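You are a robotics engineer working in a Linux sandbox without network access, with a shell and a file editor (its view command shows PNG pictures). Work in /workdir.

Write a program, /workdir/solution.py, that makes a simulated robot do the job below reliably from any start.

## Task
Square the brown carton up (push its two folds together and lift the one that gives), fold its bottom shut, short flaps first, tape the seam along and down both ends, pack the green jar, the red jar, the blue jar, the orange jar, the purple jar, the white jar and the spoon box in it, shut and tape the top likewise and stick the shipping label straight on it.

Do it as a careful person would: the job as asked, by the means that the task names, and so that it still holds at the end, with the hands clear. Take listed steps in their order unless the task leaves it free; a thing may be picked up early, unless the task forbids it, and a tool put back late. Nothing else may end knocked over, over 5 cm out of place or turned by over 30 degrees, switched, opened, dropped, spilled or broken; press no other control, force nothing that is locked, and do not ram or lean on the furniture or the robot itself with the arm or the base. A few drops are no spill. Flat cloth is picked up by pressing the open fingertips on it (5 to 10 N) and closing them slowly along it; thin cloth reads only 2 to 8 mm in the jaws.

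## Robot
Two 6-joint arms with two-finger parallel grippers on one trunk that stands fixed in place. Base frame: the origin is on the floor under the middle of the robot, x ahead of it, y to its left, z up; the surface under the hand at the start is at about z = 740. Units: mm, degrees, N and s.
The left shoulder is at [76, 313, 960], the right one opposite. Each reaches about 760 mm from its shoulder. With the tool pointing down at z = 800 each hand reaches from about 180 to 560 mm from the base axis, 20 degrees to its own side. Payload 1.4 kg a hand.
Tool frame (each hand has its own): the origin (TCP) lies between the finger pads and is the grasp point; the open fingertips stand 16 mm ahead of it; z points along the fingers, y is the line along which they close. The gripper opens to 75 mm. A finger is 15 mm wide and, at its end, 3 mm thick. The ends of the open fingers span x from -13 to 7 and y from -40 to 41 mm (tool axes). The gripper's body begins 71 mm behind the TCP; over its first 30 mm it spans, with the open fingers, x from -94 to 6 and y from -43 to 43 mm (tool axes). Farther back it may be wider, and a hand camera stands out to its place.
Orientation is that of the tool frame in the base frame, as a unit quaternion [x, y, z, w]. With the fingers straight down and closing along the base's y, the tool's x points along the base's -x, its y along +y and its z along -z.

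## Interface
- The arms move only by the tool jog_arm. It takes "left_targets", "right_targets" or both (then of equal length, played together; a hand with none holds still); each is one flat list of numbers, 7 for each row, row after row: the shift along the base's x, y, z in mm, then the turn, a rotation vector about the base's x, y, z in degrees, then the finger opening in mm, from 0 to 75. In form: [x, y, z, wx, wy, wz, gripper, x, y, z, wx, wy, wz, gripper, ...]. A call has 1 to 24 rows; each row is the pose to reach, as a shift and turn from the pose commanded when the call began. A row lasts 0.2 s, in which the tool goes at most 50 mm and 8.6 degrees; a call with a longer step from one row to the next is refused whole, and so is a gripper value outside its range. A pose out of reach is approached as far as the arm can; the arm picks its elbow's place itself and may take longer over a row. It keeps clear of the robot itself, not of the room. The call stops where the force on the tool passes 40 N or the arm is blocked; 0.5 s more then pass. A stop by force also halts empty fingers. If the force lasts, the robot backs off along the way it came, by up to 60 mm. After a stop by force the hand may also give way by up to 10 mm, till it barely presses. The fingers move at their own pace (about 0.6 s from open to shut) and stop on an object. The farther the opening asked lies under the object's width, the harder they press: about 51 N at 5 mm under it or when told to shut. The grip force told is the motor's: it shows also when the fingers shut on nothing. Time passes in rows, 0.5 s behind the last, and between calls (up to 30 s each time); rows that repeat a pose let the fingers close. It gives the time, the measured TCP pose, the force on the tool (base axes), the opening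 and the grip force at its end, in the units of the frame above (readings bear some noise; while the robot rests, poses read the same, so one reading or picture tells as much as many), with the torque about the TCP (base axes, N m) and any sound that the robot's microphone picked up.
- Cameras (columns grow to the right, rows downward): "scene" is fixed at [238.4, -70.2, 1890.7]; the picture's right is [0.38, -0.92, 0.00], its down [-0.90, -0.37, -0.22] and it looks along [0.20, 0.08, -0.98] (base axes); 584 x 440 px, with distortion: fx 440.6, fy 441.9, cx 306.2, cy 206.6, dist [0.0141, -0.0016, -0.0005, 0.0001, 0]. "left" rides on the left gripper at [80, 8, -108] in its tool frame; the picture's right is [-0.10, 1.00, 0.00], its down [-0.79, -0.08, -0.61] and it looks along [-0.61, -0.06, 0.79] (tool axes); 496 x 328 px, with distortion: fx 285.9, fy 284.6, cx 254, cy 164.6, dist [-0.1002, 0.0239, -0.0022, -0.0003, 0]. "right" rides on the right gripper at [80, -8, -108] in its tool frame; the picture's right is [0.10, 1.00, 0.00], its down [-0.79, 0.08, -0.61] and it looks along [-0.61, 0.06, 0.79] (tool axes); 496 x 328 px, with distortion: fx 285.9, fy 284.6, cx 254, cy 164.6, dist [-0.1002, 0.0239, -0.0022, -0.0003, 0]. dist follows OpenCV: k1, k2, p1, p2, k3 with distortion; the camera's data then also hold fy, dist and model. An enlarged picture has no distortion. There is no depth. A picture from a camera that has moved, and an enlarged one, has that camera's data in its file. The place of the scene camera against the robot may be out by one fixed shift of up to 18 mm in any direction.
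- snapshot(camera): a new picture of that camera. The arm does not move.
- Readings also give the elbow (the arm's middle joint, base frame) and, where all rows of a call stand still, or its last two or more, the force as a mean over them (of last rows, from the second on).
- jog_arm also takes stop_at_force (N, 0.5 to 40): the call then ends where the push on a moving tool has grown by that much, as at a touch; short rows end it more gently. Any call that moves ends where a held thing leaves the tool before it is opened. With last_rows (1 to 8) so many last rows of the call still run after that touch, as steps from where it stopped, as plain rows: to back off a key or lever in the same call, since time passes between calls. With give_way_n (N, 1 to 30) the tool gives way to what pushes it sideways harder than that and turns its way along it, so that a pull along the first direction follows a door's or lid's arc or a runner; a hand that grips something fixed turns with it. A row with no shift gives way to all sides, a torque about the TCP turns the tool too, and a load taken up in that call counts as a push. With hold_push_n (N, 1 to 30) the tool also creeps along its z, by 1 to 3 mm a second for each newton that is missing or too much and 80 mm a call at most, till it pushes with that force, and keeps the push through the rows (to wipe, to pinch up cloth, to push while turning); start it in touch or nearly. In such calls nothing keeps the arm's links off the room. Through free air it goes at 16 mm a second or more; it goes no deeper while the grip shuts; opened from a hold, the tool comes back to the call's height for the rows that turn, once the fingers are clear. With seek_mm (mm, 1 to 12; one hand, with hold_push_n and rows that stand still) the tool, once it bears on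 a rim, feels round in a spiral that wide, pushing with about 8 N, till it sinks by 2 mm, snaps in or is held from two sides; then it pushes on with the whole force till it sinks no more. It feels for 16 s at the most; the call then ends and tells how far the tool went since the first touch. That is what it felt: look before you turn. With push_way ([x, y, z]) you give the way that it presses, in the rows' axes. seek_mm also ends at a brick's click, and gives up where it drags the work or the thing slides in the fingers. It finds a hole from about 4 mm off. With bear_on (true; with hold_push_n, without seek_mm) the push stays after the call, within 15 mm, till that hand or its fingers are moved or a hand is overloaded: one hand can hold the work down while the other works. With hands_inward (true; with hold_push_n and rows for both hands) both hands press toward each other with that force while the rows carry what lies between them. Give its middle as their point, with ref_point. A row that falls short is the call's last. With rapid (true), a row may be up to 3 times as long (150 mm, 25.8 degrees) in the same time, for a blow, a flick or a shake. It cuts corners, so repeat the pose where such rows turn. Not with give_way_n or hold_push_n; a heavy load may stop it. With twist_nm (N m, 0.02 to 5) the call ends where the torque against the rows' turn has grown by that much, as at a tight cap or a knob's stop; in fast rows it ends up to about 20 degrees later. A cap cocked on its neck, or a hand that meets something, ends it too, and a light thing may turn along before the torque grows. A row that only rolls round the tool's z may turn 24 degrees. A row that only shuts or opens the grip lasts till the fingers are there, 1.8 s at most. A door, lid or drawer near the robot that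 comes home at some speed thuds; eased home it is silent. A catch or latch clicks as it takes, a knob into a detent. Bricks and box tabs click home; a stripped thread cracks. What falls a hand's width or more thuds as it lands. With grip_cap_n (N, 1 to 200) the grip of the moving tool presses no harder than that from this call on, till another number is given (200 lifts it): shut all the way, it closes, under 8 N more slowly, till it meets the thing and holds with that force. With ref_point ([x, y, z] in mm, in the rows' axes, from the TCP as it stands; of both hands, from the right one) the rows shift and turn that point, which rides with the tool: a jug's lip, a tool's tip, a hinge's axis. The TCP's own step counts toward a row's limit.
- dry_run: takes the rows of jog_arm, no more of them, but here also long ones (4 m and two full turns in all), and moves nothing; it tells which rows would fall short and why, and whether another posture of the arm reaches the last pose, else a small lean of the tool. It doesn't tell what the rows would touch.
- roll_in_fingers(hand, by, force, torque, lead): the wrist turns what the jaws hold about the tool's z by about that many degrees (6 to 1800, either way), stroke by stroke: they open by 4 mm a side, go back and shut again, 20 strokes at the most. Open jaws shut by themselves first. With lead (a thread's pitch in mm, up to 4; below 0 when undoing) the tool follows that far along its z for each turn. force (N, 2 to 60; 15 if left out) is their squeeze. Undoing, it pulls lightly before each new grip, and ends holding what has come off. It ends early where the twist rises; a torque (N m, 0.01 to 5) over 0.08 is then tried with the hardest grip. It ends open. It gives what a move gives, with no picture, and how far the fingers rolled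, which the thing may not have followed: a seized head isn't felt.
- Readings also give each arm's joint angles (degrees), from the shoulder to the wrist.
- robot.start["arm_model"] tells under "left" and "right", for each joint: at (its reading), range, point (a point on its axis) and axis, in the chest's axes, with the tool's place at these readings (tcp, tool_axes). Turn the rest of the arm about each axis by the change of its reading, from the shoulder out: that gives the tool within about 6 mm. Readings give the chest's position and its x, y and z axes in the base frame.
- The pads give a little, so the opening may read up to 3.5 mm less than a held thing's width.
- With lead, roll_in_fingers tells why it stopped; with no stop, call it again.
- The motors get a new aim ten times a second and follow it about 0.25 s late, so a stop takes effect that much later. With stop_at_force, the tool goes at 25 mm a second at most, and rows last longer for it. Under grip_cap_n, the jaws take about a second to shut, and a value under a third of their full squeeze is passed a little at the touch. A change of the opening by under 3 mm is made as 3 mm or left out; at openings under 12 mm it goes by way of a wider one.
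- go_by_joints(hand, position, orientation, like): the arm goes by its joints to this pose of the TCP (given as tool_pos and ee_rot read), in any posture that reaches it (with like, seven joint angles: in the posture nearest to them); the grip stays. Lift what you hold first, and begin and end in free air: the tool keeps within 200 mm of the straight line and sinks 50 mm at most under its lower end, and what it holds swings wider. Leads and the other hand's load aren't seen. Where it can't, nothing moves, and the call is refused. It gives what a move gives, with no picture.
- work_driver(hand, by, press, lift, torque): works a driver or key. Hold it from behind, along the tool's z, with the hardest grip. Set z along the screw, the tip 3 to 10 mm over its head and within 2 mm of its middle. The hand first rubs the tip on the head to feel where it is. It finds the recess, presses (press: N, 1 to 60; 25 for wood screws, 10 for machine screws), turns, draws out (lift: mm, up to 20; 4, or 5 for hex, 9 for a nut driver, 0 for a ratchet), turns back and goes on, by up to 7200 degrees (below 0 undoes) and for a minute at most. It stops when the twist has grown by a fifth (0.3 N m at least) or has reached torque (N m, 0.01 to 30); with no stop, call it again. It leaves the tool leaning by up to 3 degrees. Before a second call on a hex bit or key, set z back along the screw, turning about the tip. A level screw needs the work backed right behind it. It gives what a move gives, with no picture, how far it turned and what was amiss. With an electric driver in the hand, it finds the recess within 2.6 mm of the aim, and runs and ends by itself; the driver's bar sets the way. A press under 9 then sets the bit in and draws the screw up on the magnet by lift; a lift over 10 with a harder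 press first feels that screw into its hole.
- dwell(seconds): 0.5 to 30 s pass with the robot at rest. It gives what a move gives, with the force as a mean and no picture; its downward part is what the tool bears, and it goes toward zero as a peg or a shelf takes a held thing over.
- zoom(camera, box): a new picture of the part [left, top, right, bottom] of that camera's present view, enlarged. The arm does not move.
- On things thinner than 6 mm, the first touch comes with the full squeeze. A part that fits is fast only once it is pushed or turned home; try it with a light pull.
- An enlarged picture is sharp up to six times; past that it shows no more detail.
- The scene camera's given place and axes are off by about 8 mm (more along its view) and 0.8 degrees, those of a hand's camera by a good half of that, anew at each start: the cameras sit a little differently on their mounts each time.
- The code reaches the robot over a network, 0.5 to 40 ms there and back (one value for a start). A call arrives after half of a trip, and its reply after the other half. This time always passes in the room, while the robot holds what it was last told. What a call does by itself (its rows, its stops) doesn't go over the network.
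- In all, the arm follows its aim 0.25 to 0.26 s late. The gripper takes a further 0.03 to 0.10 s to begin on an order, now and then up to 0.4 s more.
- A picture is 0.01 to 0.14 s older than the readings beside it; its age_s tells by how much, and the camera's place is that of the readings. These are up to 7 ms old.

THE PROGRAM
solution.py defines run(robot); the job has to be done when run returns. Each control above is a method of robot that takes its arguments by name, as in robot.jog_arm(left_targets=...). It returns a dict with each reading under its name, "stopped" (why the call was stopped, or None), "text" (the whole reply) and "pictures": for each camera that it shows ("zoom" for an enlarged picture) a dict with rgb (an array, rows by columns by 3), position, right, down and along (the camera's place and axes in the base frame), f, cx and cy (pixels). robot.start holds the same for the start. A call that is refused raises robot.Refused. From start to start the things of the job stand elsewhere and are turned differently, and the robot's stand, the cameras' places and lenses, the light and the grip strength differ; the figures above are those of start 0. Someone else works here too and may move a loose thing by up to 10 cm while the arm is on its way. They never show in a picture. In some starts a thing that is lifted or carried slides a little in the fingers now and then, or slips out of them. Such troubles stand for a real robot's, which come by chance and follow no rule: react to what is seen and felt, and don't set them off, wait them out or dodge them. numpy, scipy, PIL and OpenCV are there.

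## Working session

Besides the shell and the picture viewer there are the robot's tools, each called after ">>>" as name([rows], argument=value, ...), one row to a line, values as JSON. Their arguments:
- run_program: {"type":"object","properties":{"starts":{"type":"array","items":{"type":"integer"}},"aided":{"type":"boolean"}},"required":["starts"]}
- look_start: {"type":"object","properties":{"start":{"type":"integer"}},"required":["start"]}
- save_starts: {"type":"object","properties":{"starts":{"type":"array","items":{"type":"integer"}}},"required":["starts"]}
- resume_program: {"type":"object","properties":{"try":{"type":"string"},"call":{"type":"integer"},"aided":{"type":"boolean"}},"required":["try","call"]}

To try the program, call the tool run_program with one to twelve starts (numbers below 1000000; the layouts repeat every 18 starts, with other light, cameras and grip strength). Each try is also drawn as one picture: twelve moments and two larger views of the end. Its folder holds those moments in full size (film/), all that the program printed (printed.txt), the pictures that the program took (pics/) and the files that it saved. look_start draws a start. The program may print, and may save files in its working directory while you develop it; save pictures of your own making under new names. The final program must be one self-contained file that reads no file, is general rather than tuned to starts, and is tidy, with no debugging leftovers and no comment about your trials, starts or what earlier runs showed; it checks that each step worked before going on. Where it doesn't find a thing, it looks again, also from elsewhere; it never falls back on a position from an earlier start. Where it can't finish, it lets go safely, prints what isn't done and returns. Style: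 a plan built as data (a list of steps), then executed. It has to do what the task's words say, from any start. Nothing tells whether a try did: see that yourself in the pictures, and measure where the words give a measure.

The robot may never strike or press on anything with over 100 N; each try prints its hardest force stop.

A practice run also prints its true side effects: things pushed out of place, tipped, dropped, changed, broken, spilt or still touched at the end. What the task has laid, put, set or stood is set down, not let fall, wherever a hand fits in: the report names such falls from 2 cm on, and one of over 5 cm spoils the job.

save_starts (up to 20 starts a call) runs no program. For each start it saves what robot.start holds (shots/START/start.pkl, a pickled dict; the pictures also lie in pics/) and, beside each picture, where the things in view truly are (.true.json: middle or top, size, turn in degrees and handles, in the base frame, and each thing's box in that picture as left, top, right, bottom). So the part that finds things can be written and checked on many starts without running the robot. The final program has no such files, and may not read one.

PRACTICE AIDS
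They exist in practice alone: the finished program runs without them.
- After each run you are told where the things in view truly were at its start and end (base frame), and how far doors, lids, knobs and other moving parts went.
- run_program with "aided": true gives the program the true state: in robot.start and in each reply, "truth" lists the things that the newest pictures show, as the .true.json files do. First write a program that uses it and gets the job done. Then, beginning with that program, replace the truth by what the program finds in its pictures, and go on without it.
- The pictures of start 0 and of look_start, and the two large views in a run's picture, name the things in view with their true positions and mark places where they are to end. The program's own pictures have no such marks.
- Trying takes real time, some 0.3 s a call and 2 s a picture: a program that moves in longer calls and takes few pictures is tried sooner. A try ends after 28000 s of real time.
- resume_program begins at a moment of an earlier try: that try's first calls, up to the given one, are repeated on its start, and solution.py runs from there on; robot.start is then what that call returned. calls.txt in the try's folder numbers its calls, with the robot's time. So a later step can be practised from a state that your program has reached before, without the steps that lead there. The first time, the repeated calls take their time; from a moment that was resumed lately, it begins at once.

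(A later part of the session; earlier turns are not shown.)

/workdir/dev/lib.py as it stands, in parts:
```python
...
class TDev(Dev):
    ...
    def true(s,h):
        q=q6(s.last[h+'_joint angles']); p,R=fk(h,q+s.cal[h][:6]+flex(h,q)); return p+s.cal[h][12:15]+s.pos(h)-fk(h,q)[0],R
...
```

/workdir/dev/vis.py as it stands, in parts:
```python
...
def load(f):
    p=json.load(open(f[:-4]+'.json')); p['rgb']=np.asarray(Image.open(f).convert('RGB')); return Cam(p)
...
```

```bash
cd /workdir; cat src/c_motion.py
```

```text
# ---------------------------------------------------------------------------------------------
# Moving the arms. Aims are true poses; the errors of the readings and the give of the soft
# joints under a load or a wanted push are made up for in the commands.
# ---------------------------------------------------------------------------------------------

Aim = namedtuple('Aim', 'pose opening force', defaults=(None, (0, 0, 0)))
Option = namedtuple('Option', 'merit number way opening')
Load = namedtuple('Load', 'weight middle balls')
NO_LOAD = Load(0, 0 * Z, np.zeros((0, 4)))
ROWS_PER_CALL, ROW_SHIFT, ROW_TURN = 24, 48, 8.3
HOME = vec(-10, -5, 95, 70, 90, 0)


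class Arm:
    """One arm: what it reads, what it was told, and how its readings err."""

    def __init__(self, hand, reply):
        self.hand = hand
        self.joint_error, self.base_error, self.camera_error = np.zeros(6), np.zeros(3), np.zeros(6)
        self.load, self.contact, self.trim = NO_LOAD, TIP * Z, np.zeros(6)
        self.read(reply)
        self.opening = self.width
        self.accept()

    def read(self, reply):
        self.joints = np.delete(np.array(reply[self.hand + '_joint angles'], float), 2)
        self.reading = shift(reply[self.hand + '_tool_pos'])
        self.reading[:3, :3] = Rotation.from_quat(reply[self.hand + '_ee_rot']).as_matrix()
        self.width = reply[self.hand + '_width']

    def accept(self):
        """After a stop the robot takes the measured pose as the commanded one."""
        self.command, self.aim, self.force = self.reading, self.pose, np.zeros(3)

    @property
    def pose(self):
        rounding = place(self.reading) - place(forward(self.hand, self.joints))
        joints = self.joints + self.joint_error + flex(self.hand, self.joints)
        return shift(self.base_error + rounding) @ forward(self.hand, joints)

    def joints_for(self, pose):
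        return inverse(self.hand, shift(-self.base_error) @ pose) - self.joint_error

    def pose_for(self, joints):
        return shift(self.base_error) @ forward(self.hand, joints + self.joint_error)

    def lead(self, joints, force):
        """How far the command must lead the joints to bear the load and push with this force."""
        frames = link_frames(self.hand, joints)
        tool = frames[5] @ shift(WRIST_TO_TCP)
        torque = (joint_torques(self.hand, frames, at(tool, self.contact), force)
                  + joint_torques(self.hand, frames, at(tool, self.load.middle), self.load.weight * Z))
        return np.degrees(torque / STIFFNESS)

    def command_for(self, pose, force):
        joints = self.joints_for(pose)
        joints = joints - flex(self.hand, joints) + self.trim
        joints = joints + self.lead(joints, force)
        if (joints < JOINT_LOW).any() or (joints > JOINT_HIGH).any():
            raise Trouble(f'the {self.hand} arm cannot reach')
        return forward(self.hand, joints)

    def push(self):
        """The force that the contact point exerts, from how far the joints trail the command."""
        idle = self.lead(self.joints, np.zeros(3))
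        trail = inverse(self.hand, self.command) - self.trim - self.joints - idle
        return np.linalg.lstsq((self.lead(self.joints, np.eye(3)) - idle).T, trail, rcond=None)[0]

    def balls(self, pose=None, opening=None):
        pose = self.aim if pose is None else pose
        own = arm_balls(self.hand, pose, self.opening if opening is None else opening)
        return np.concatenate([own, carried(pose, self.load.balls)], -2)


class Cell:
    """The robot in its room."""

    def __init__(self, robot):
        self.robot = robot
        self.arms = {hand: Arm(hand, robot.start) for hand in HANDS}
        self.things = {'table': [block(np.eye(4), (-300, -1500, 600), (1500, 1500, TABLE))]}

    def call(self, control, **arguments):
        reply = getattr(self.robot, control)(**arguments)
        if 'left_joint angles' in reply:
            for arm in self.arms.values():
                arm.read(reply)
        return reply

    def solids(self, *without):
        return [solid for name, parts in self.things.items() if name not in without for solid in parts]

    def move(self, speed=30, hold=0, stop_at_force=None, **ways):
        """Takes each named hand through its aims, in step with the other, at `speed` mm a row.

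        Tells whether a touch ended the move; any other stop is trouble.
        """
        ways = {hand: [way] if isinstance(way, Aim) else list(way) for hand, way in ways.items()}
        now = {hand: Aim(self.arms[hand].aim, self.arms[hand].opening, self.arms[hand].force)
               for hand in ways}
        rows = []
        for aims in zip(*ways.values()):
            goal = {hand: Aim(now[hand].pose if aim.pose is None else aim.pose,
                              now[hand].opening if aim.opening is None else aim.opening,
                              np.asarray(aim.force, float)) for hand, aim in zip(ways, aims)}
            count = max(max(norm(place(goal[hand].pose) - place(now[hand].pose)) / speed,
                            norm(turn_between(now[hand].pose, goal[hand].pose)) / min(7.5, speed / 3),
                            norm(goal[hand].force - now[hand].force) / 4, 1) for hand in ways)
            for share in np.linspace(0, 1, int(count + 0.99) + 1)[1:]:
                rows.append({hand: Aim(blend(now[hand].pose, goal[hand].pose, share), goal[hand].opening,
                                       now[hand].force + share * (goal[hand].force - now[hand].force))
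                             for hand in ways})
            now = goal
        return self.play(rows + rows[-1:] * hold, stop_at_force)

    def play(self, rows, stop_at_force=None):
        """Sends rows of aims to the robot, adding rows wherever a step would be too long."""
        hands = list(rows[0])
        commands, last = [], {hand: self.arms[hand].command for hand in hands}
        for row in rows:
            goal = {hand: self.arms[hand].command_for(aim.pose, aim.force) for hand, aim in row.items()}
            count = max(max(norm(place(goal[hand]) - place(last[hand])) / ROW_SHIFT,
                            norm(turn_between(last[hand], goal[hand])) / ROW_TURN) for hand in hands)
            commands += [(row, {hand: blend(last[hand], goal[hand], share) for hand in hands})
                         for share in np.linspace(0, 1, int(count) + 2)[1:]]
            last = goal
        options = {'stop_at_force': stop_at_force} if stop_at_force else {}
        for first in range(0, len(commands), ROWS_PER_CALL):
            part = commands[first:first + ROWS_PER_CALL]
            for hand in hands:
                start = self.arms[hand].command
                options[hand + '_targets'] = [
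                    float(number) for row, poses in part for number in
                    (*place(poses[hand] - start), *turn_between(start, poses[hand]), row[hand].opening)]
            reply = self.call('jog_arm', **options)
            row, poses = part[-1]
            for hand in hands:
                arm = self.arms[hand]
                (arm.aim, arm.opening, arm.force), arm.command = row[hand], poses[hand]
            if reply['stopped'] or 'commanded pose is now' in reply['text']:
                for hand in hands:
                    self.arms[hand].accept()
                if stop_at_force and 'limit' not in str(reply['stopped']):
                    return True
                raise Trouble(reply['stopped'] or 'an arm fell short of its aim')
        return False

    def felt(self, hand):
        """The mean force that a resting hand exerts on its surroundings, less what it carries."""
        reply = self.call('dwell', seconds=0.6)
        return -np.array(reply[hand + '_mean force']) - self.arms[hand].load.weight * Z

    def press(self, hand, direction, force, most=20):
        """Creeps on in this direction until the hand presses with the force; tells how far it went."""
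        arm, gone = self.arms[hand], 0
        while gone < most and (missing := force - self.felt(hand) @ direction) > 0:
            step = np.clip(missing / 3, 0.7, 2)
            gone += step
            self.move(**{hand: Aim(shift(step * direction) @ arm.aim, None, arm.force)})
        return gone

    def grip(self, hand, opening):
        arm = self.arms[hand]
        self.move(hold=3, **{hand: Aim(None, opening, arm.force)})
        return arm.width

    def room(self, hand, poses, opening, without=(), touched=(), extra=()):
        """Joint room (degrees) and free room (mm) of ways (n, k, 4, 4) for one hand.

        Things named in `without` are left out; only the fingertips may reach those in `touched`.
        """
        arm = self.arms[hand]
        joint = joint_room(arm.joints_for(poses)).min(-1)
        free, good = np.full(len(poses), -99.0), joint > 0
        poses, opening = poses[good], np.broadcast_to(opening, poses.shape[:2])[good]
        body = np.concatenate([body_balls(hand, inverse(hand, poses)), carried(poses, arm.load.balls)], -2)
        solids = self.solids('table', *without) + list(extra)
        near = list(touched) + self.things['table']
        free[good] = np.min([gap(body, solids + near), gap(carried(poses, finger_balls(opening)), solids),
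                             3 * gap(carried(poses, finger_balls(opening, 6)), near)], 0).min(-1)
        return joint, free

    def options(self, hand, poses, opening, cost=0, **scene):
        """The feasible ones of several ways (n, k, 4, 4) for one hand, the best first."""
        merits = merit(*self.room(hand, poses, opening, **scene)) - np.ravel(cost)
        opening = np.broadcast_to(opening, poses.shape[:2])
        return [Option(merits[n], n, poses[n], opening[n])
                for n in np.argsort(-merits)[:40] if np.isfinite(merits[n])]

    def pair(self, left=None, right=None):
        """The best options for two hands that keep apart, and their merit; a hand with none stands still."""
        options = {hand: given if given is not None else
                   [Option(2, 0, self.arms[hand].aim[None], self.arms[hand].opening)]
                   for hand, given in zip(HANDS, (left, right))}
        balls = {hand: [self.arms[hand].balls(option.way, option.opening) for option in options[hand]]
                 for hand in HANDS}
        sums = sorted(((a.merit + b.merit, i, j) for i, a in enumerate(options['left'])
                       for j, b in enumerate(options['right'])), reverse=True)
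        top, picks = -np.inf, None
        for total, i, j in sums[:600]:
            if total <= top:
                break
            apart = gap_between(balls['left'][i], balls['right'][j]).min()
            if apart > 6 and (score := total - max(0, 1 - apart / 25)) > top:
                top, picks = score, {'left': options['left'][i], 'right': options['right'][j]}
        return top, picks

    def choose(self, hand, poses, opening, cost=0, **scene):
        """The best of several ways for one hand, with the other standing still."""
        return best([self.pair(**{hand: self.options(hand, poses, opening, cost, **scene)})])[hand]

    def travel(self, hand, pose, opening=None, without=()):
        """Takes a hand to a pose by a way that keeps clear of everything known."""
        arm = self.arms[hand]
        opening = arm.opening if opening is None else opening
        solids, other = self.solids(*without), self.arms[OTHER[hand]].balls()

        def clearance(joints):
            balls = arm.balls(arm.pose_for(joints), max(opening, arm.opening))
            return np.minimum(gap(balls, solids), gap_between(balls, other) - 10)

        ends = np.array([arm.aim, pose])
        raised = shift(0, 0, vec(0, 50, 110, 190))[:, None] @ ends
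        nodes = arm.joints_for(raised.reshape(-1, 4, 4))
        spread = np.random.default_rng(0).normal(0, 25, (90, 6))
        nodes = np.vstack([nodes, HOME, (nodes[0] + nodes[1] + HOME) / 3 + spread,
                           nodes[:2].repeat(15, 0) + spread[:30] / 2])
        nodes = nodes[(joint_room(nodes) > 4) | (np.arange(len(nodes)) < 2)]
        for wanted in (30, 15, 5):
            corners = find_way(nodes, clearance, wanted)
            if corners is not None:
                break
        else:
            raise Trouble(f'no free way for the {hand} arm')
        rows = []
        for a, b in zip(corners, corners[1:]):
            poses = arm.pose_for(np.linspace(a, b, 20))
            count = max(norm(np.diff(place(poses), axis=0)).max() / (25 if arm.load.weight else 40),
                        norm(turn_between(poses[:-1], poses[1:])).max() / 7.5) * 19
            poses = arm.pose_for(np.linspace(a, b, int(count) + 2)[1:])
            rows += [{hand: Aim(step, opening, np.zeros(3))} for step in (*poses, poses[-1])]
        self.play(rows)

    def go_home(self, *hands):
        for hand in hands:
            self.travel(hand, self.arms[hand].pose_for(HOME))


def find_way(nodes, clearance, wanted):
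    """The shortest chain of joint-space nodes from node 0 to node 1 that has enough room.

    Near the two ends, which may lie close to things, the room only has to grow steadily.
    """
    weights = vec(1, 1, 1, 0.5, 0.5, 0.3)
    lengths = norm((nodes[:, None] - nodes) * weights) + 10
    at_ends, checked = clearance(nodes[:2]) - 3, set()
    for _ in range(150):
        total, before = sparse.csgraph.dijkstra(lengths, indices=1, return_predecessors=True)
        if not np.isfinite(total[0]):
            return None
        chain = [0]
        while chain[-1] != 1:
            chain.append(before[chain[-1]])
        for a, b in zip(chain, chain[1:]):
            if (a, b) in checked:
                continue
            steps = np.linspace(nodes[a], nodes[b], int(lengths[a, b] / 1.5))
            from_ends = norm((steps[:, None] - nodes[:2]) * weights)
            if (clearance(steps) < np.minimum(wanted, (at_ends + from_ends).min(-1))).any():
                lengths[a, b] = lengths[b, a] = np.inf
                break
            checked.add((a, b))
        else:
            return nodes[chain]
    return None


def merit(joint, free):
    """How good a way with this joint room and free room is; about 2 where both are ample."""
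    score = np.minimum(joint / 12, 1) + np.minimum(free / 15, 1)
    score = score + (np.minimum(joint, 30) + np.minimum(free, 40)) / 300
    return np.where((joint > 3) & (free > 0), score, -np.inf)


def best(scored):
    """The plan with the highest merit among (merit, plan) pairs."""
    top, plan = max(scored, key=lambda entry: entry[0], default=(-np.inf, None))
    if not np.isfinite(top):
        raise Trouble('there is no room for the hands')
    return plan


def attitudes(hand, point, progress=0):
    """A spread of ways to hold the hand over a point, and how far each is from straight down.

    Some of them come more upright as `progress` goes from 0 to 1.
    """
    c = choices(out=range(0, 76, 15), side=range(-45, 46, 15), spin=range(-100, 101, 25),
                rise=(0, 30) if np.any(progress) else (0,))
    swing = atan2(*(point - BASE[hand])[1::-1])
    poses = rot(Z, swing) @ rot(Y, c.rise * progress - c.out) @ rot(X, c.side) @ rot(Z, c.spin) @ DOWN
    return poses, np.ravel(np.hypot(c.out, c.side) + np.abs(c.spin) / 4 + c.rise / 3)
```

```bash
cd /workdir; cat src/d_carton.py src/m_fold.py
```

```text
# ---------------------------------------------------------------------------------------------
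# The carton's shape
# ---------------------------------------------------------------------------------------------

LONG, SHORT, CARD, FLAP = 220, 150, 3.5, 75
LONG_WALL, SHORT_WALL = 91, 84
HALF_FLAT = LONG_WALL / 2 + FLAP
SPRING_BACK, OVERFOLD = 46, 134
SHORT_FLAPS, LONG_FLAPS = (0, 2), (1, 3)
UPRIGHT, SHUT = (0, 0, 0, 0), (90, 90, 90, 90)


def right_fold(angle):
    """The rising fold of a sleeve that lies on a long wall, whose middle is the origin."""
    return vec(0, -LONG / 2 - SHORT * cos(angle), CARD + SHORT * sin(angle))


def sleeve_solids(base, angle):
    """The four sides, flaps included, of a lying sleeve that is opened by this angle."""
    low, top = base @ shift(0, -LONG / 2, CARD), base @ shift(right_fold(angle))
    across = shift(0, LONG, 0)
    return [block(low, (-HALF_FLAT, 0, -CARD), (HALF_FLAT, LONG, 0)),
            block(top, (-HALF_FLAT, 0, 0), (HALF_FLAT, LONG, CARD)),
            block(low @ rot(X, -angle), (-HALF_FLAT, -SHORT, -CARD), (HALF_FLAT, 0, 0)),
            block(low @ across @ rot(X, -angle), (-HALF_FLAT, -SHORT, 0), (HALF_FLAT, 0, CARD))]


def hinge(box, side):
    """The frame of an upper flap's crease: x along it, y inward, z along the unfolded flap.

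    A box's frame lies in its middle, x along the seam, z up; side 0 is the one at +x.
    """
    out, up = (SHORT, LONG_WALL) if side in LONG_FLAPS else (LONG, SHORT_WALL)
    return box @ rot(Z, 90 * side) @ shift(out / 2, 0, up / 2) @ rot(Z, 90)


def flap_solid(box, side, angle):
    half = (LONG if side in LONG_FLAPS else SHORT) / 2 - CARD
    return block(hinge(box, side) @ rot(X, -np.asarray(angle)), (-half, -CARD, 0), (half, 0, FLAP))


def wall_solid(box, side):
    half, height = (LONG / 2, LONG_WALL) if side in LONG_FLAPS else (SHORT / 2, SHORT_WALL)
    return block(hinge(box, side), (-half, -CARD, -height), (half, 0, 0))


def box_solids(box, upper=UPRIGHT, lower=UPRIGHT):
    return ([flap_solid(box, side, upper[side]) for side in range(4)]
            + [wall_solid(box, side) for side in range(4)]
            + [flap_solid(box @ rot(X, 180), side, lower[side]) for side in range(4)])


def box_outline(above, below):
    """Small balls along the edges of a box that reaches this far above and below its middle."""
    grid = choices(x=np.linspace(-1, 1, 7), y=np.linspace(-1, 1, 5), z=np.linspace(-1, 1, 7))
    points = np.hstack(grid)
    points = points[(np.abs(points) == 1).sum(-1) >= 2]
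    x, y, z = points.T
    return vec(x * (LONG / 2 + CARD), y * (SHORT / 2 + CARD), (above - below + z * (above + below)) / 2, 0)


# ---------------------------------------------------------------------------------------------
# Squaring, turning and folding the carton
# ---------------------------------------------------------------------------------------------

# Stages of squaring: opening angle, squeezing force, slide to the right, lift of the left fold.
SQUEEZE = ((2, 0, 0, 0), (2, 19, 0, 0), (8, 19, 0, 0), (16, 17, 0, 0), (30, 13, 0, 0), (40, 9, 0, 4),
           (50, 7, 0, 14), (60, 5.5, 0, 26), (70, 4.5, 60, 28), (80, 4, 130, 28), (90, 3.5, 130, 16),
           (100, 3, 130, 5))
CAGE = 34
PRESS_SPOTS = (-100, -85, -70, -57, -33, -17, 0, 17, 33, 57, 70, 85, 100)


def inset(x):
    """How far the edge of the flat sleeve stands back at this place: the flaps are narrower."""
    return CARD * (np.abs(x) > LONG_WALL / 2)


def cage_point(angle, lean):
    """Where the lower fingertip goes: on the fold at first, later with the corner between the jaws."""
    share = np.clip((angle - 30) / 40, 0, 1)
    rise = 0.7 + share * (CARD - CAGE * sin(lean) - 0.7)
    steep = np.maximum(angle, 70)
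    return right_fold(angle) + vec(0, -share * (CARD + rise * cos(steep)) / sin(steep), rise)


def square_up(cell, base):
    """Opens the flat sleeve, carries it clear of the jars and over-folds it so that it stays square.

    `base` is the frame of its lower long wall, y toward the left fold. Returns its new frame.
    """
    left, right = cell.arms['left'], cell.arms['right']
    angle, force, slide, lift = np.array(SQUEEZE, float).T
    bases = base @ shift(0, -slide - LONG / 2, 0) @ rot(X, atan2(lift, LONG)) @ shift(0, LONG / 2, 0)
    rest = base @ shift(0, -slide[-1], 0)
    sleeve = sleeve_solids(bases, angle)
    early = np.clip((60 - angle) / 30, 0, 1)

    c = choices(x=PRESS_SPOTS, lean=(24, 30), late=(36, 48), out=(0, 14), spin=(0, 25, 50))
    lean = c.lean + (c.late - c.lean) * np.clip((angle - 55) / 35, 0, 1)
    attitude = rot(X, -lean) @ rot(Y, -c.out) @ rot(Z, c.spin) @ DOWN
    corners = vec(np.array([-5, -5, 6, 6]), np.array([-3, 3, -3, 3]), TIP)
    tips = along(attitude[:, :1], corners)
    lead = np.exp(-tips[..., 1:2]) / np.exp(-tips[..., 1:2]).sum(1, keepdims=True)
    contact = (lead * corners).sum(1, keepdims=True)
    height = np.maximum(2.8, 0.7 + along(attitude[:, :1], contact)[..., 2] - tips[..., 2].min(1, keepdims=True))
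    lefts = shift(at(bases, vec(c.x, LONG / 2 - inset(c.x) * early, height)) - place(base)) @ base
    lefts = lefts @ attitude @ shift(-contact)
    cost = np.abs(c.x + 10) / 150 + (height - 2.8) / 3
    n = best(option[:2] for option in cell.options('left', lefts, 0, cost, without=['carton'], touched=sleeve))
    left.contact, left_x = contact[n, 0], c.x[n, 0]
    left_way = lefts[n]

    c = choices(x=PRESS_SPOTS, lean=(16, 22), out=(0, 8, 16))
    right.contact = vec(-3, -CAGE / 2, TIP)
    attitude = rot(X, c.lean) @ rot(Y, -c.out) @ DOWN @ shift(-right.contact)
    rights = bases @ shift(cage_point(angle, c.lean) + vec(c.x, inset(c.x) * early, 0)) @ attitude
    over = np.array([100, 110, 120, 128, OVERFOLD])
    overs = rest @ shift(cage_point(over, c.lean) + vec(c.x, 0, 0)) @ attitude
    joint, free = cell.room('right', rights, CAGE, without=['carton'])
    joint = np.minimum(joint, joint_room(right.joints_for(overs)).min(-1))
    cost = np.abs(c.x - left_x) / 150 + np.abs(c.x + 10) / 300 + c.out / 100
    n = best(zip(merit(joint, free) - cost.ravel(), itertools.count()))
    right_way, over_way = rights[n], overs[n]

    line = unit(at(left_way, left.contact) - at(right_way, right.contact)) * force[:, None]
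    outward = along(base, Y)

    def stand(away, up=(0, 0)):
        return {'left': Aim(shift(away * outward + up[0] * Z) @ left_way[0], 0),
                'right': Aim(shift(-away * outward + up[1] * Z) @ right_way[0], CAGE)}

    def squeeze(*stages, up=(0, 0)):
        cell.move(speed=14, hold=1,
                  left=[Aim(shift(up[0] * Z) @ left_way[k], 0, -line[k]) for k in stages],
                  right=[Aim(shift(up[1] * Z) @ right_way[k], CAGE, line[k]) for k in stages])
        return norm(at(left.pose, left.contact) - at(right.pose, right.contact))

    for hand, aim in stand(6, (70, 70)).items():
        cell.travel(hand, aim.pose, aim.opening)
    for up in ((0, 0), (-0.5, -1.5), (0, 1.5), (1.5, 0), (1.5, 3), (0, -3)):
        cell.move(speed=18, hold=1, **stand(6, up))
        cell.move(hold=1, **stand(-1.5, up))
        shut = squeeze(1, up=up); cell.st()
        if squeeze(2, 3, 4, up=up) < shut - 5 or 'FAKE' in globals():
            break
        squeeze(3, 2, 1, 0, up=up)
    else:
        raise Trouble('the sleeve did not open')
    squeeze(5, 6, 7); cell.st(); cell.ang()
    squeeze(8, 9); cell.st(); cell.ang()
    squeeze(10, 11); cell.st(); cell.ang()
    cell.move(hold=1, right=Aim(None, CAGE, line[-1] - 3 * Z))
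    cell.move(left=[Aim(shift(along(base, step)) @ left_way[-1]) for step in ((0, 25, 30), (0, 100, 130))])
    cell.move(speed=14, right=[Aim(pose, CAGE, -Z) for pose in over_way[1:]])
    cell.press('right', -Z, 7)
    cell.call('dwell', seconds=4)
    cell.move(speed=14, right=[Aim(shift(0, 0, 3) @ pose) for pose in (*over_way[-2::-1], right_way[-2])]
              + [Aim(shift(along(base, (0, -25, 45))) @ right_way[-2])])
    left.contact = right.contact = TIP * Z
    cell.things['carton'] = sleeve_solids(rest, 90)
    return rest


HUG, HUG_OPENING = 7, 60


def carry_way(start, goal, outline):
    """Poses of a box that is lifted, turned with its lowest corner clear of the table, and set down."""
    way = blend(start, goal, np.linspace(0, 1, 7))
    way = shift(0, 0, TABLE + 22 - carried(way, outline)[..., 2].min(-1)) @ way
    return np.array([start, *way, goal])


def hug_end(hand, way):
    """Which end wall of the box is this hand's: +1 or -1 along its x."""
    return 1 if (along(way[len(way) // 2], X) @ Y > 0) == (hand == 'left') else -1


def hug_options(cell, hand, way, upper, lower, offset):
    """Ways for a hand's two fingertips to press on its end wall all along a carry."""
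    end = hug_end(hand, way)
    c = choices(spin=range(0, 360, 15), lean=(-35, -20, 20, 35, 50, 65))
    grasp = (shift(end * (LONG / 2 + CARD + 6 * np.abs(sin(c.lean))), *offset) @ rot(Y, -90 * end)
             @ rot(Z, c.spin) @ rot(Y, -c.lean) @ shift(-1, 0, -TIP))
    off = shift(20 * end, 0, 0)
    boxes = np.array([way[0], *way, way[-1]])
    poses = np.array([way[0] @ off, *way, way[-1] @ off]) @ grasp
    tips = np.abs(offset) + HUG_OPENING / 2 * np.abs(vec(cos(c.spin), sin(c.spin)))
    cost = np.where((tips < vec(SHORT, SHORT_WALL) / 2 - 8).all(-1), np.abs(c.lean) / 250, np.inf)
    return cell.options(hand, poses, HUG_OPENING, cost, without=['carton'],
                        touched=box_solids(boxes, upper, lower))


def plan_carry(cell, start, goal, upper, lower):
    """The merit of a carry, and the box's way with the best pair of grips."""
    reach = [LONG_WALL / 2 + max(CARD, FLAP * cos(flaps[1])) for flaps in (upper, lower)]
    way = carry_way(start, goal, box_outline(*reach))
    upward = np.clip(start[2, 1:3] + goal[2, 1:3], -1, 1) * vec(32, 16)
    plans = []
    for share in (0, 1):
        score, grips = cell.pair(*(hug_options(cell, hand, way, upper, lower, share * upward) for hand in HANDS))
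        plans.append((score - share / 4, (way, grips)))
    return max(plans, key=lambda plan: plan[0])


def carry(cell, start, goal, upper, lower):
    """Takes the box between the fingertips of both hands from one pose on the table to another."""
    way, grips = best([plan_carry(cell, start, goal, upper, lower)])
    for hand in HANDS:
        cell.travel(hand, grips[hand].way[0], HUG_OPENING)
    aims = {hand: [Aim(pose, HUG_OPENING, -HUG * hug_end(hand, way) * along(box, X))
                   for pose, box in zip(grips[hand].way[1:], way)] for hand in HANDS}
    cell.move(speed=12, **{hand: [Aim(aims[hand][0].pose), aims[hand][0]] for hand in HANDS})
    cell.move(speed=18, hold=1, **{hand: aims[hand][1:] for hand in HANDS})
    cell.st('carried'); cell.ang()
    cell.move(speed=15, **{hand: [Aim(pose) for pose in grips[hand].way[-2:]] for hand in HANDS})
    cell.things['carton'] = box_solids(goal, upper, lower)


def flap_options(cell, hand, box, side, angles, radius, flaps, offset=0, face=1):
    """Ways for closed fingertips to push one flap through these angles.

    They push on its outer face (`face` 1) or its inner one (-1); each way begins off the flap.
    """
    angles = np.array([angles[0], *angles], float)
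    off = 3.5 + 16 * (np.arange(len(angles)) == 0)
    points = at(hinge(box, side) @ rot(X, -angles), vec(offset, -CARD / 2 - face * (off + CARD / 2), radius))
    turns, strain = attitudes(hand, points.mean(0), np.clip((angles - 30) / 90, 0, 1))
    others = box_solids(box, flaps)[:8]
    others[side] = flap_solid(box, side, angles)
    return cell.options(hand, shift(points) @ turns @ shift(0, 0, 2 - TIP), 0, strain / 300,
                        without=['carton'], touched=others)


def plan_flaps(cell, box, sides, angles, radius, flaps, face=1):
    """Ways for both hands to push two opposite flaps at once, in line with each other."""
    plans = []
    for offset in (0, -40, 40):
        score, ways = cell.pair(*(flap_options(cell, hand, box, sides[hand], angles, radius, flaps,
                                               offset if sides[hand] < 2 else -offset, face) for hand in HANDS))
        plans.append((score - abs(offset) / 150, ways))
    return best(plans)


def sides_by_hand(box, sides):
    """Which of two opposite flaps each hand takes."""
    left_first = place(hinge(box, sides[0]))[1] > place(hinge(box, sides[1]))[1]
    return dict(zip(HANDS, sides if left_first else sides[::-1]))
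```

```bash
cd /workdir; cat dev/aid.py dev/fake.py dev/b.sh; echo ------; cat dev/x1.py; echo -----; cat dev/x4.py; echo -----; cat dev/x5.py
```

```text
# ---- development aids (never in the final program)
import pickle, time
np.set_printoptions(precision=1, suppress=True, linewidth=170)
CALS={6:{'right':[.48,.1,-.27,1.55,2.06,.45,-4.39,1.97,-.01,.41,-.09,-.02,9.05,1.85,1.63],'left':[.46,.09,-.71,1.65,.39,-3.35,-1.82,1.39,4.37,.1,-.48,.06,9.32,.52,-.32]},
 5:{'right':[-.49,-.29,-.56,-2.99,-2.15,-1.87,3.92,.8,1.47,-.17,.15,-.07,-12.02,-3.02,1.92],'left':[-.04,-.45,.41,.22,.48,-.58,-4.94,1.58,-1.25,.38,-.11,-.02,4.32,-2.34,1.18]}}
def I(v): return '['+' '.join(f'{x:.0f}' for x in np.ravel(v))+']'
class Dev(Cell):
    def __init__(s,robot,cal=None):
        Cell.__init__(s,robot); s.log=[]; s.n=0; s.truth={}; s.x={}; s.see(robot.start)
        if 'scene' in robot.start.get('pictures',{}): s.scene={k:v for k,v in robot.start['pictures']['scene'].items() if k!='rgb'}
        if cal:
            for h,a in s.arms.items():
                c=np.array(CALS[cal][h]); a.joint_error,a.camera_error,a.base_error=c[:6],c[6:12],c[12:]; a.accept()
    def see(s,r):
        s.t=r.get('t',getattr(s,'t',0)); s.fresh={t['name'] for t in r.get('truth',[])}
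        for t in r.get('truth',[]): s.truth[t['name']]=t
    def call(s,control,**kw):
        r=Cell.call(s,control,**kw); s.n+=1; s.see(r)
        extra=[l for l in r['text'].split('\n') if l and not any(l.startswith(k) for k in('stops so','t:','left_','right_','chest','left joints','right joints'))]
        if extra and control=='jog_arm' and not('stop_at_force' in kw and len(extra)==1): print(f'[{s.n}]',[e[:150] for e in extra])
        s.log.append(dict({k:v for k,v in r.items() if k not in('pictures','text','arm_model')},n=s.n,control=control,cams={c:{k:v for k,v in p.items() if k!='rgb'} for c,p in r.get('pictures',{}).items()},
            arms={h:dict(pose=a.pose,reading=a.reading,cam=a.camera_error) for h,a in s.arms.items()}))
        return r
    def mark(s,name):
        """state for resume_program"""
        st={k:v for k,v in s.__dict__.items() if k not in('robot','log')}
        open(f'state_{name}.pkl','wb').write(pickle.dumps(plain(st))); print(f'[mark {name}: call {s.n} t={s.t:.0f}]')
    def save(s): pickle.dump(s.log,open('log.pkl','wb'))
    def snap(s,c): return s.call('snapshot',camera=c)['pictures'][c]
    def zoom_at(s,p,size):
        c=s.scene; d=np.asarray(p,float)-c['position']; z=d@c['along']; u=c['cx']+c['f']*(d@c['right'])/z; v=c['cy']+c['f']*(d@c['down'])/z
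        w=min(size*c['f']/z/2,219); u=np.clip(u,w*1.32,584-w*1.32); v=np.clip(v,w,440-w)
        return s.call('zoom',camera='scene',box=[int(b) for b in(max(0,u-w*1.32),v-w,min(584,u+w*1.32),v+w)])
    def st(s,tag='',hs=HANDS):
        o=f'[{s.n}] {tag}'
        for h in hs:
            a=s.arms[h]; p=at(a.pose,a.contact); o+=f' |{h[0].upper()} p{I(p)} e{I(p-at(a.aim,a.contact))} F{a.push()} w{a.width:.0f}'
        print(o)
    def ang(s,tag=''):
        print('   ',tag,' '.join(f"{''.join(w[0] for w in n.split()[2:])}={t['now']:.0f}{'' if n in s.fresh else '?'}" for n,t in sorted(s.truth.items(),key=lambda x:x[0][::-1]) if 'now' in t and 'carton' in n and n not in('brown carton back wall',) and abs(t['now'])>1.5),
              *[f"{I(t['centre'])} y{t['yaw']:.0f} t{t['tilt']}" for n,t in s.truth.items() if n=='brown carton'])
def plain(o):
    if isinstance(o,tuple) and hasattr(o,'_fields'): return {'@t':type(o).__name__,'v':[plain(x) for x in o]}
    if isinstance(o,dict): return {k:plain(v) for k,v in o.items()}
    if isinstance(o,(list,tuple)): return type(o)(plain(x) for x in o)
    if type(o).__name__ in globals() and hasattr(o,'__dict__'): return {'@o':type(o).__name__,'v':plain(o.__dict__)}
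    return o
def unplain(o):
    if isinstance(o,dict):
        if '@t' in o: return globals()[o['@t']](*[unplain(x) for x in o['v']])
        if '@o' in o: x=object.__new__(globals()[o['@o']]); x.__dict__.update(unplain(o['v'])); return x
        return {k:unplain(v) for k,v in o.items()}
    if isinstance(o,(list,tuple)): return type(o)(unplain(x) for x in o)
    return o
def resume(robot,run,name):
    import glob
    d=object.__new__(Dev); d.__dict__.update(unplain(pickle.load(open(glob.glob(f'/workdir/runs/{run}*/state_{name}.pkl')[0],'rb')))); d.robot=robot; d.log=[]
    return d
def truth_things(d):
    for n,t in d.truth.items():
        T=on_table(*t['centre'][:2],t.get('yaw',0)) if 'centre' in t else None
        if n.endswith('jar'): d.things[n]=[drum(T,24,56)]
        if n=='spoon box': d.things[n]=[block(T,(-58,-17,0),(58,17,32))]
def true_box(d,bottom_up):
    """pose of the upright carton (z up) from the truth"""
    t=d.truth['brown carton']
    c=np.array(t['centre'],float); near=d.guess
    yaw=heading(near)+wrap(t['yaw']-heading(near),180); y=along(rot(Z,yaw),Y); s=np.sign((place(near)-c)@y)
    T=shift(c+s*76.75*y)@rot(Z,yaw); T[2,3]=TABLE+(HALF_FLAT if bottom_up else 49); return T
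"""runs solution.py against a kinematic stand-in (no physics) to catch errors"""
import sys,pickle,numpy as np,os
sys.path.insert(0,'/workdir'); os.chdir('/tmp')
import solution as S
class Fake:
    class Refused(Exception): pass
    def __init__(s,start):
        s.start=pickle.load(open(f'/workdir/shots/{start}/start.pkl','rb'))
        sys.path.insert(0,'/workdir/dev'); import lay
        s.start['truth']=list(lay.truth(start).values()); s.r=dict(s.start); s.T={h:S.Arm(h,s.start).reading for h in S.HANDS}; s.rows=0
    def jog_arm(s,**kw):
        n=0
        for h in S.HANDS:
            if h+'_targets' in kw:
                rows=np.reshape(kw[h+'_targets'],(-1,7)); n=len(rows); r=rows[-1]; T=S.twist([0,0,0,*r[3:6]])@s.T[h]; T[:3,3]=s.T[h][:3,3]+r[:3]; s.T[h]=T; q=S.inverse(h,T)
                s.r.update({h+'_tool_pos':list(T[:3,3]),h+'_ee_rot':list(S.Rotation.from_matrix(T[:3,:3]).as_quat()),h+'_width':r[6],h+'_joint angles':[*q[:2],0,*q[2:]]})
        s.r.update(t=s.r['t']+.5+.2*n,stopped=None,text='',pictures={}); return dict(s.r)
    def snapshot(s,camera): return dict(s.r,pictures=s.start['pictures'])
    def zoom(s,camera,box): return dict(s.r,pictures={'zoom':s.start['pictures'][camera]})
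    def dwell(s,seconds): return dict(s.r,**{h+'_mean force':[0,0,0] for h in S.HANDS})
S.FAKE=True
_res=S.resume
def resume(robot,run,name):
    d=_res(robot,run,name); robot.start['truth']=robot.r['truth']=list(d.truth.values()); robot.T={h:a.command for h,a in d.arms.items()}
    robot.jog_arm(**{h+'_targets':[0,0,0,0,0,0,a.opening] for h,a in d.arms.items()}); return d
S.resume=resume
S.run(Fake(int(sys.argv[1]) if len(sys.argv)>1 else 6))
#!/bin/bash
# b.sh experiment.py -> solution.py from src modules + aids + experiment
cd /workdir; cat src/[a-y]*.py dev/aid.py "$@" > solution.py; python3 -m py_compile solution.py
------
def run(robot):
    d=Dev(robot,6)
    try:
        truth_things(d); d.things['mount']=[block(np.eye(4),(-200,-500,600),(135,500,905))]
        G=on_table(314,-352,2); d.things['gun']=[block(G,(-58,-11,0),(60,11,47)),drum(G@shift(128.7,28.3,0),54,60),block(G,(150,-46,0),(248,20,55))]
        base=on_table(373,5); d.things['carton']=sleeve_solids(base,2)
        base=square_up(d,base); d.ang('squared'); d.mark('sq')
        t=d.truth['brown carton']
        if abs(t['centre'][1]-5)>20: base=on_table(*t['centre'][:2],t['yaw']+90)
        lie=shift(0,0,78.5)@rot(Z,90)@rot(X,-90)
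        box=on_table(385,-30)@lie
        carry(d,base@lie,box,UPRIGHT,UPRIGHT); d.ang('moved'); d.mark('mv')
        goal=on_table(385,-30,90)@shift(0,0,HALF_FLAT)
        carry(d,box,goal,UPRIGHT,UPRIGHT); d.ang('turned')
        d.go_home(*HANDS); d.zoom_at(place(goal),450); d.mark('up'); d.ang()
    finally: d.save()
-----
def run(robot):
    d=resume(robot,'026','up')
    try:
        d.guess=on_table(381,-32,90); box=true_box(d,1); print(place(box),heading(box))
        d.guess=goal=on_table(373,-60,135)@shift(0,0,HALF_FLAT)
        carry(d,box,goal,UPRIGHT,UPRIGHT); d.ang('yawed'); box=true_box(d,1); d.things['carton']=box_solids(box); d.mark('yaw')
        sides=sides_by_hand(box,SHORT_FLAPS); A=(0,20,45,70,90,110,125,135); 
        W={h:flap_ways(d,h,box,sides[h],A,[52]*8,UPRIGHT) for h in HANDS}
        k=d.choose_pair({h:W[h][0] for h in HANDS},{h:W[h][1] for h in HANDS},0); P={h:W[h][0][k[h]] for h in HANDS}
        print({h:(W[h][1][k[h]],P[h][0][:3,2]) for h in HANDS})
        for h in HANDS: d.travel(h,P[h][0],0)
        def rep(tag):
            r=d.call('dwell',seconds=.6); print(tag,r['left_mean force'],r['right_mean force']); d.ang()
        def back():
            d.move(speed=15,hold=3,**{h:[Aim(shift(0,0,75)@d.arms[h].aim)] for h in HANDS}); d.ang('rest')
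        for i in range(1,9):
            d.move(speed=12,**{h:Aim(P[h][i]) for h in HANDS})
            if i>2: rep(A[i-1])
        d.zoom_at(place(box),400)
        back()
        for dz,t in((0,5),(6,1),(12,1),(20,1),(20,5)):
            d.move(speed=15,**{h:[Aim(P[h][5]),Aim(P[h][8]),Aim(shift(-dz*.7*Z-dz*.7*along(hinge(box,sides[h]),Y))@P[h][8])] for h in HANDS}); d.call('dwell',seconds=t); rep((dz,t))
            d.move(speed=15,**{h:[Aim(P[h][8])] for h in HANDS}); back()
        d.mark('short')
    finally: d.save()
-----
def run(robot):
    d=resume(robot,'027','short')
    try:
        box=true_box(d,1)
        def rep(tag,N):
            r=d.call('dwell',seconds=.6); print(tag,*[f"{h} n={-np.array(r[h+'_mean force'])@N[h]:.1f} p={d.arms[h].push()@N[h]:.1f}" for h in HANDS],end=''); d.ang()
        def back():
            d.move(speed=15,hold=3,**{h:[Aim(shift(0,0,90)@d.arms[h].aim)] for h in HANDS}); d.ang('rest')
        for pair,A,fl,F,r in((SHORT_FLAPS,(80,100,120,135,148,158),(80,0,80,0),(0,2,3,3,3,3),52),(LONG_FLAPS,(0,8,16,25,35,45,60,75,90),(90,0,90,0),(0,2,4,5,5,5,5,4,4),58)):
            sides=sides_by_hand(box,pair); d.things['carton']=box_solids(box,fl)
            t0=time.time(); O=plan_flaps(d,box,sides,A,r,fl); P={h:O[h].way for h in HANDS}; W={h:(0,0,along(hinge(box,sides[h])@rot(X,-np.array((0,)+A)),Y)) for h in HANDS}
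            print({h:(O[h].merit.round(2),P[h][0][:3,2],P[h][-1][:3,2]) for h in HANDS},time.time()-t0)
            for h in HANDS: d.travel(h,P[h][0],0)
            for i in range(1,len(A)+1):
                d.move(speed=12,**{h:Aim(P[h][i],0,F[i-1]*W[h][2][i]) for h in HANDS})
                if i>1: rep(A[i-1],{h:W[h][2][i] for h in HANDS})
            d.call('dwell',seconds=3); rep('held',{h:W[h][2][i] for h in HANDS})
            d.move(speed=12,**{h:[Aim(P[h][j]) for j in range(i-1,1,-1)] for h in HANDS}); 
            d.move(speed=15,hold=3,**{h:[Aim(P[h][0])] for h in HANDS}); d.ang('rest'); box=true_box(d,1)
        d.things['carton']=box_solids(box,(90,50,90,50)); d.go_home(*HANDS); d.zoom_at(place(box),400)
        d.mark('long')
    finally: d.save()
```

View /workdir/start0/pics/000_scene.png

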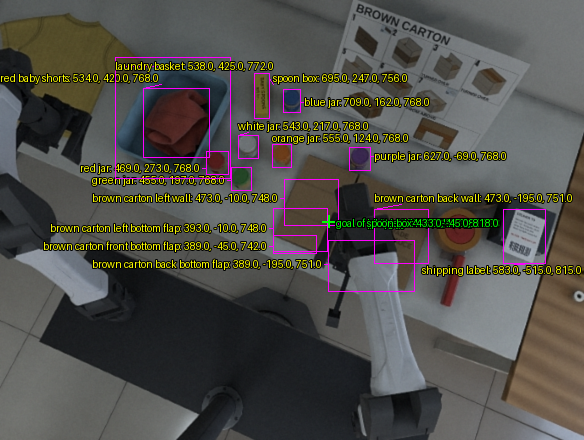

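```bash
cd /workdir; ls runs | tail -5; ls runs/027_start6 runs/027_start6/pics runs/027_start6/film; cat runs/027_start6/printed.txt | tail -40; python3 -c "
import json
t=json.load(open('shots/6/pics/000_scene.true.json'))
for x in (t if isinstance(t,list) else t.get('things',t)): print(x)
" | cut -c1-260
```

```text
023_start6
024_start6
025_start6
026_start6
027_start6
runs/027_start6:
calls.txt
film
film.png
log.pkl
pics
printed.txt
solution.py
state_short.pkl
state_yaw.pkl

runs/027_start6/film:
00_0s.png
01_13s.png
02_24s.png
03_41s.png
04_55s.png
05_68s.png
06_94s.png
07_110s.png
08_123s.png
09_140s.png
10_156s.png
11_171s.png

runs/027_start6/pics:
045_zoom.json
045_zoom.png
073_zoom.json
073_zoom.png
[380.8 -32.  860.5] 90.0
[37] carried |L p[293 18 880] e[1 -2 3] F[ 1.2 -2.8  1.8] w60 |R p[452 -139 878] e[-1 1 1] F[-4.8  5.  -0.3] w60
     lw=90 rw=90 [321 -113 861] y-45 t90
[38] ["left hand out of reach, approached as far as the arm can: row 3 (row 3: the arm would meet the robot's body; short by 5.0 mm and 0.0 degrees)"]
    yawed lw=90 rw=90 [322 -113 861] y-45 t90
[mark yaw: call 38 t=95]
{'left': (np.float64(1.3566028072108804), array([ 0.3, -0.4, -0.9])), 'right': (np.float64(1.2565731850863364), array([-0. ,  0.5, -0.8]))}
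45 [-5.46, 4.69, 1.17] [4.64, -3.65, 2.04]
     lw=87 rw=87 lbf=41 rbf=45 [325 -115 861] y-43 t90
70 [-4.31, 4.02, 3.68] [0.61, -2.42, 2.02]
     lw=87 rw=87 lbf=69 rbf=71 [325 -116 861] y-43 t90
90 [-1.65, 1.41, 4.04] [2.28, -0.92, 2.68]
     lw=87 rw=87 lbf=89 rbf=89 [326 -117 861] y-43 t90
110 [-0.56, 0.26, 3.57] [1.03, -0.13, 2.9]
     lw=87 rw=87 lbf=104 rbf=103 [326 -117 861] y-43 t90
125 [0.59, -0.93, 2.84] [0.16, 0.76, 9.32]
     lw=87 rw=87 lbf=112 rbf=109 [326 -117 861] y-43 t90
135 [1.57, -1.86, 1.94] [-2.93, 1.61, 15.29]
     lw=87 rw=87 lbf=121 rbf=111 [326 -117 861] y-43 t90
    rest lw=87 rw=87 lbf=67 rbf=63 [325 -116 861] y-43 t90
(0, 5) [0.49, -0.66, 2.23] [-0.39, 0.51, 18.18]
     lw=88 rw=88 lbf=120 rbf=112 fbf=-3 [325 -117 861] y-43 t90
    rest lw=87 rw=87 lbf=72 rbf=67 [325 -116 861] y-43 t90
(6, 1) [1.56, -1.68, 1.37] [-1.57, 0.05, 3.2]
     lw=87 rw=87 lbf=125 rbf=123 [323 -113 861] y-44 t90
    rest lw=87 rw=87 lbf=74 rbf=72 [323 -113 861] y-44 t90
(12, 1) [1.83, -1.9, 1.69] [-1.94, 0.35, 1.7]
     lw=87 rw=87 lbf=130 rbf=129 [323 -113 861] y-44 t90
    rest lw=87 rw=87 lbf=77 rbf=76 [323 -113 861] y-44 t90
(20, 1) [1.95, -1.7, 1.16] [-2.76, 0.91, 1.25]
     lw=88 rw=88 lbf=136 rbf=134 [323 -113 861] y-44 t90
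    rest lw=88 rw=88 lbf=81 rbf=80 [323 -113 861] y-44 t90
(20, 5) [1.55, -1.42, 1.61] [-2.61, 1.2, 0.69]
     lw=88 rw=88 lbf=137 rbf=134 [323 -113 861] y-44 t90
    rest lw=88 rw=88 lbf=83 rbf=81 [323 -113 861] y-44 t90
[mark short: call 81 t=171]
{'name': 'brown carton', 'centre': [373.0, 5.0, 742.0], 'size': [220.0, 91.0, 4.0], 'yaw': -90.0, 'tilt': 0, 'foot_top_z': [740.0, 743.0]}
{'name': 'green jar', 'centre': [244.0, 161.0, 768.0], 'size': [48.0, 48.0, 56.0], 'yaw': 162.0, 'tilt': 0, 'foot_top_z': [740.0, 796.0], 'box': [210, 163, 234, 197]}
{'name': 'brown carton inside', 'top': [333.0, 5.0, 818.0], 'size': [208.0, 138.0], 'yaw': -90.0}
{'name': 'red jar', 'centre': [242.0, 236.0, 768.0], 'size': [48.0, 48.0, 56.0], 'yaw': 97.0, 'tilt': 0, 'foot_top_z': [740.0, 796.0], 'box': [201, 146, 224, 175]}
{'name': 'blue jar', 'centre': [449.0, 180.0, 768.0], 'size': [48.0, 48.0, 56.0], 'yaw': 134.0, 'tilt': 0, 'foot_top_z': [740.0, 796.0], 'box': [298, 141, 320, 172]}
{'name': 'orange jar', 'centre': [317.0, 239.0, 768.0], 'size': [48.0, 48.0, 56.0], 'yaw': -89.0, 'tilt': 0, 'foot_top_z': [740.0, 796.0], 'box': [234, 138, 256, 170]}
{'name': 'purple jar', 'centre': [575.0, 93.0, 768.0], 'size': [48.0, 48.0, 56.0], 'yaw': -171.0, 'tilt': 0, 'foot_top_z': [740.0, 796.0], 'box': [364, 150, 388, 182]}
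{'name': 'white jar', 'centre': [446.0, 279.0, 768.0], 'size': [48.0, 48.0, 56.0], 'yaw': -28.0, 'tilt': 0, 'foot_top_z': [740.0, 796.0], 'box': [292, 119, 303, 149]}
{'name': 'spoon box', 'centre': [600.0, 204.0, 756.0], 'size': [115.0, 34.0, 32.0], 'yaw': 100.0, 'tilt': 0, 'foot_top_z': [740.0, 772.0], 'box': [345, 124, 386, 157]}
{'name': 'shipping label', 'centre': [483.0, -465.0, 815.0], 'size': [76.0, 114.0, 0.0], 'yaw': -90.0, 'tilt': 0, 'foot_top_z': [814.0, 816.0], 'box': [453, 341, 559, 414]}
{'name': 'brown carton front bottom flap', 'centre': [289.0, 5.0, 742.0], 'handles': [[259.0, 41.0, 742.0]], 'moves': 'turns', 'axis': [0.0, 1.0, 0.0], 'pivot': [327.0, 5.0, 742.0], 'now': 0.0, 'shut_open': [90.0, 0.0], 'box': [232, 202, 288, 274]}
{'name': 'brown carton left bottom flap', 'centre': [293.0, 40.0, 748.0], 'handles': [[263.0, 16.0, 749.0]], 'moves': 'turns', 'axis': [0.0, -1.0, 0.03], 'pivot': [331.0, 40.0, 748.0], 'now': 0.0, 'shut_open': [90.0, 0.0], 'box': [234, 192, 291, 244]}
{'name': 'brown carton back bottom flap', 'centre': [289.0, -145.0, 751.0], 'handles': [[259.0, -181.0, 751.0]], 'moves': 'turns', 'axis': [0.0, -1.0, 0.0], 'pivot': [327.0, -145.0, 751.0], 'now': 0.0, 'shut_open': [90.0, 0.0], 'box': [252, 236, 334, 334]}
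{'name': 'brown carton left wall', 'centre': [373.0, 40.0, 748.0], 'moves': 'turns', 'axis': [-1.0, 0.0, 0.0], 'pivot': [373.0, -35.0, 749.0], 'now': 2.0, 'shut_open': [90.0, 0.0], 'box': [268, 184, 332, 235]}
{'name': 'brown carton back wall', 'centre': [373.0, -145.0, 751.0], 'moves': 'turns', 'axis': [-1.0, 0.0, 0.0], 'pivot': [373.0, -255.0, 749.0], 'now': 178.0, 'shut_open': [90.0, 0.0], 'box': [289, 224, 386, 322]}
{'name': 'brown carton right bottom flap', 'centre': [293.0, -180.0, 744.0], 'handles': [[263.0, -156.0, 744.0]], 'moves': 'turns', 'axis': [0.0, 1.0, -0.03], 'pivot': [331.0, -180.0, 744.0], 'now': -0.0, 'shut_open': [90.0, 0.0], 'box': [293, 321, 334, 335]}
```

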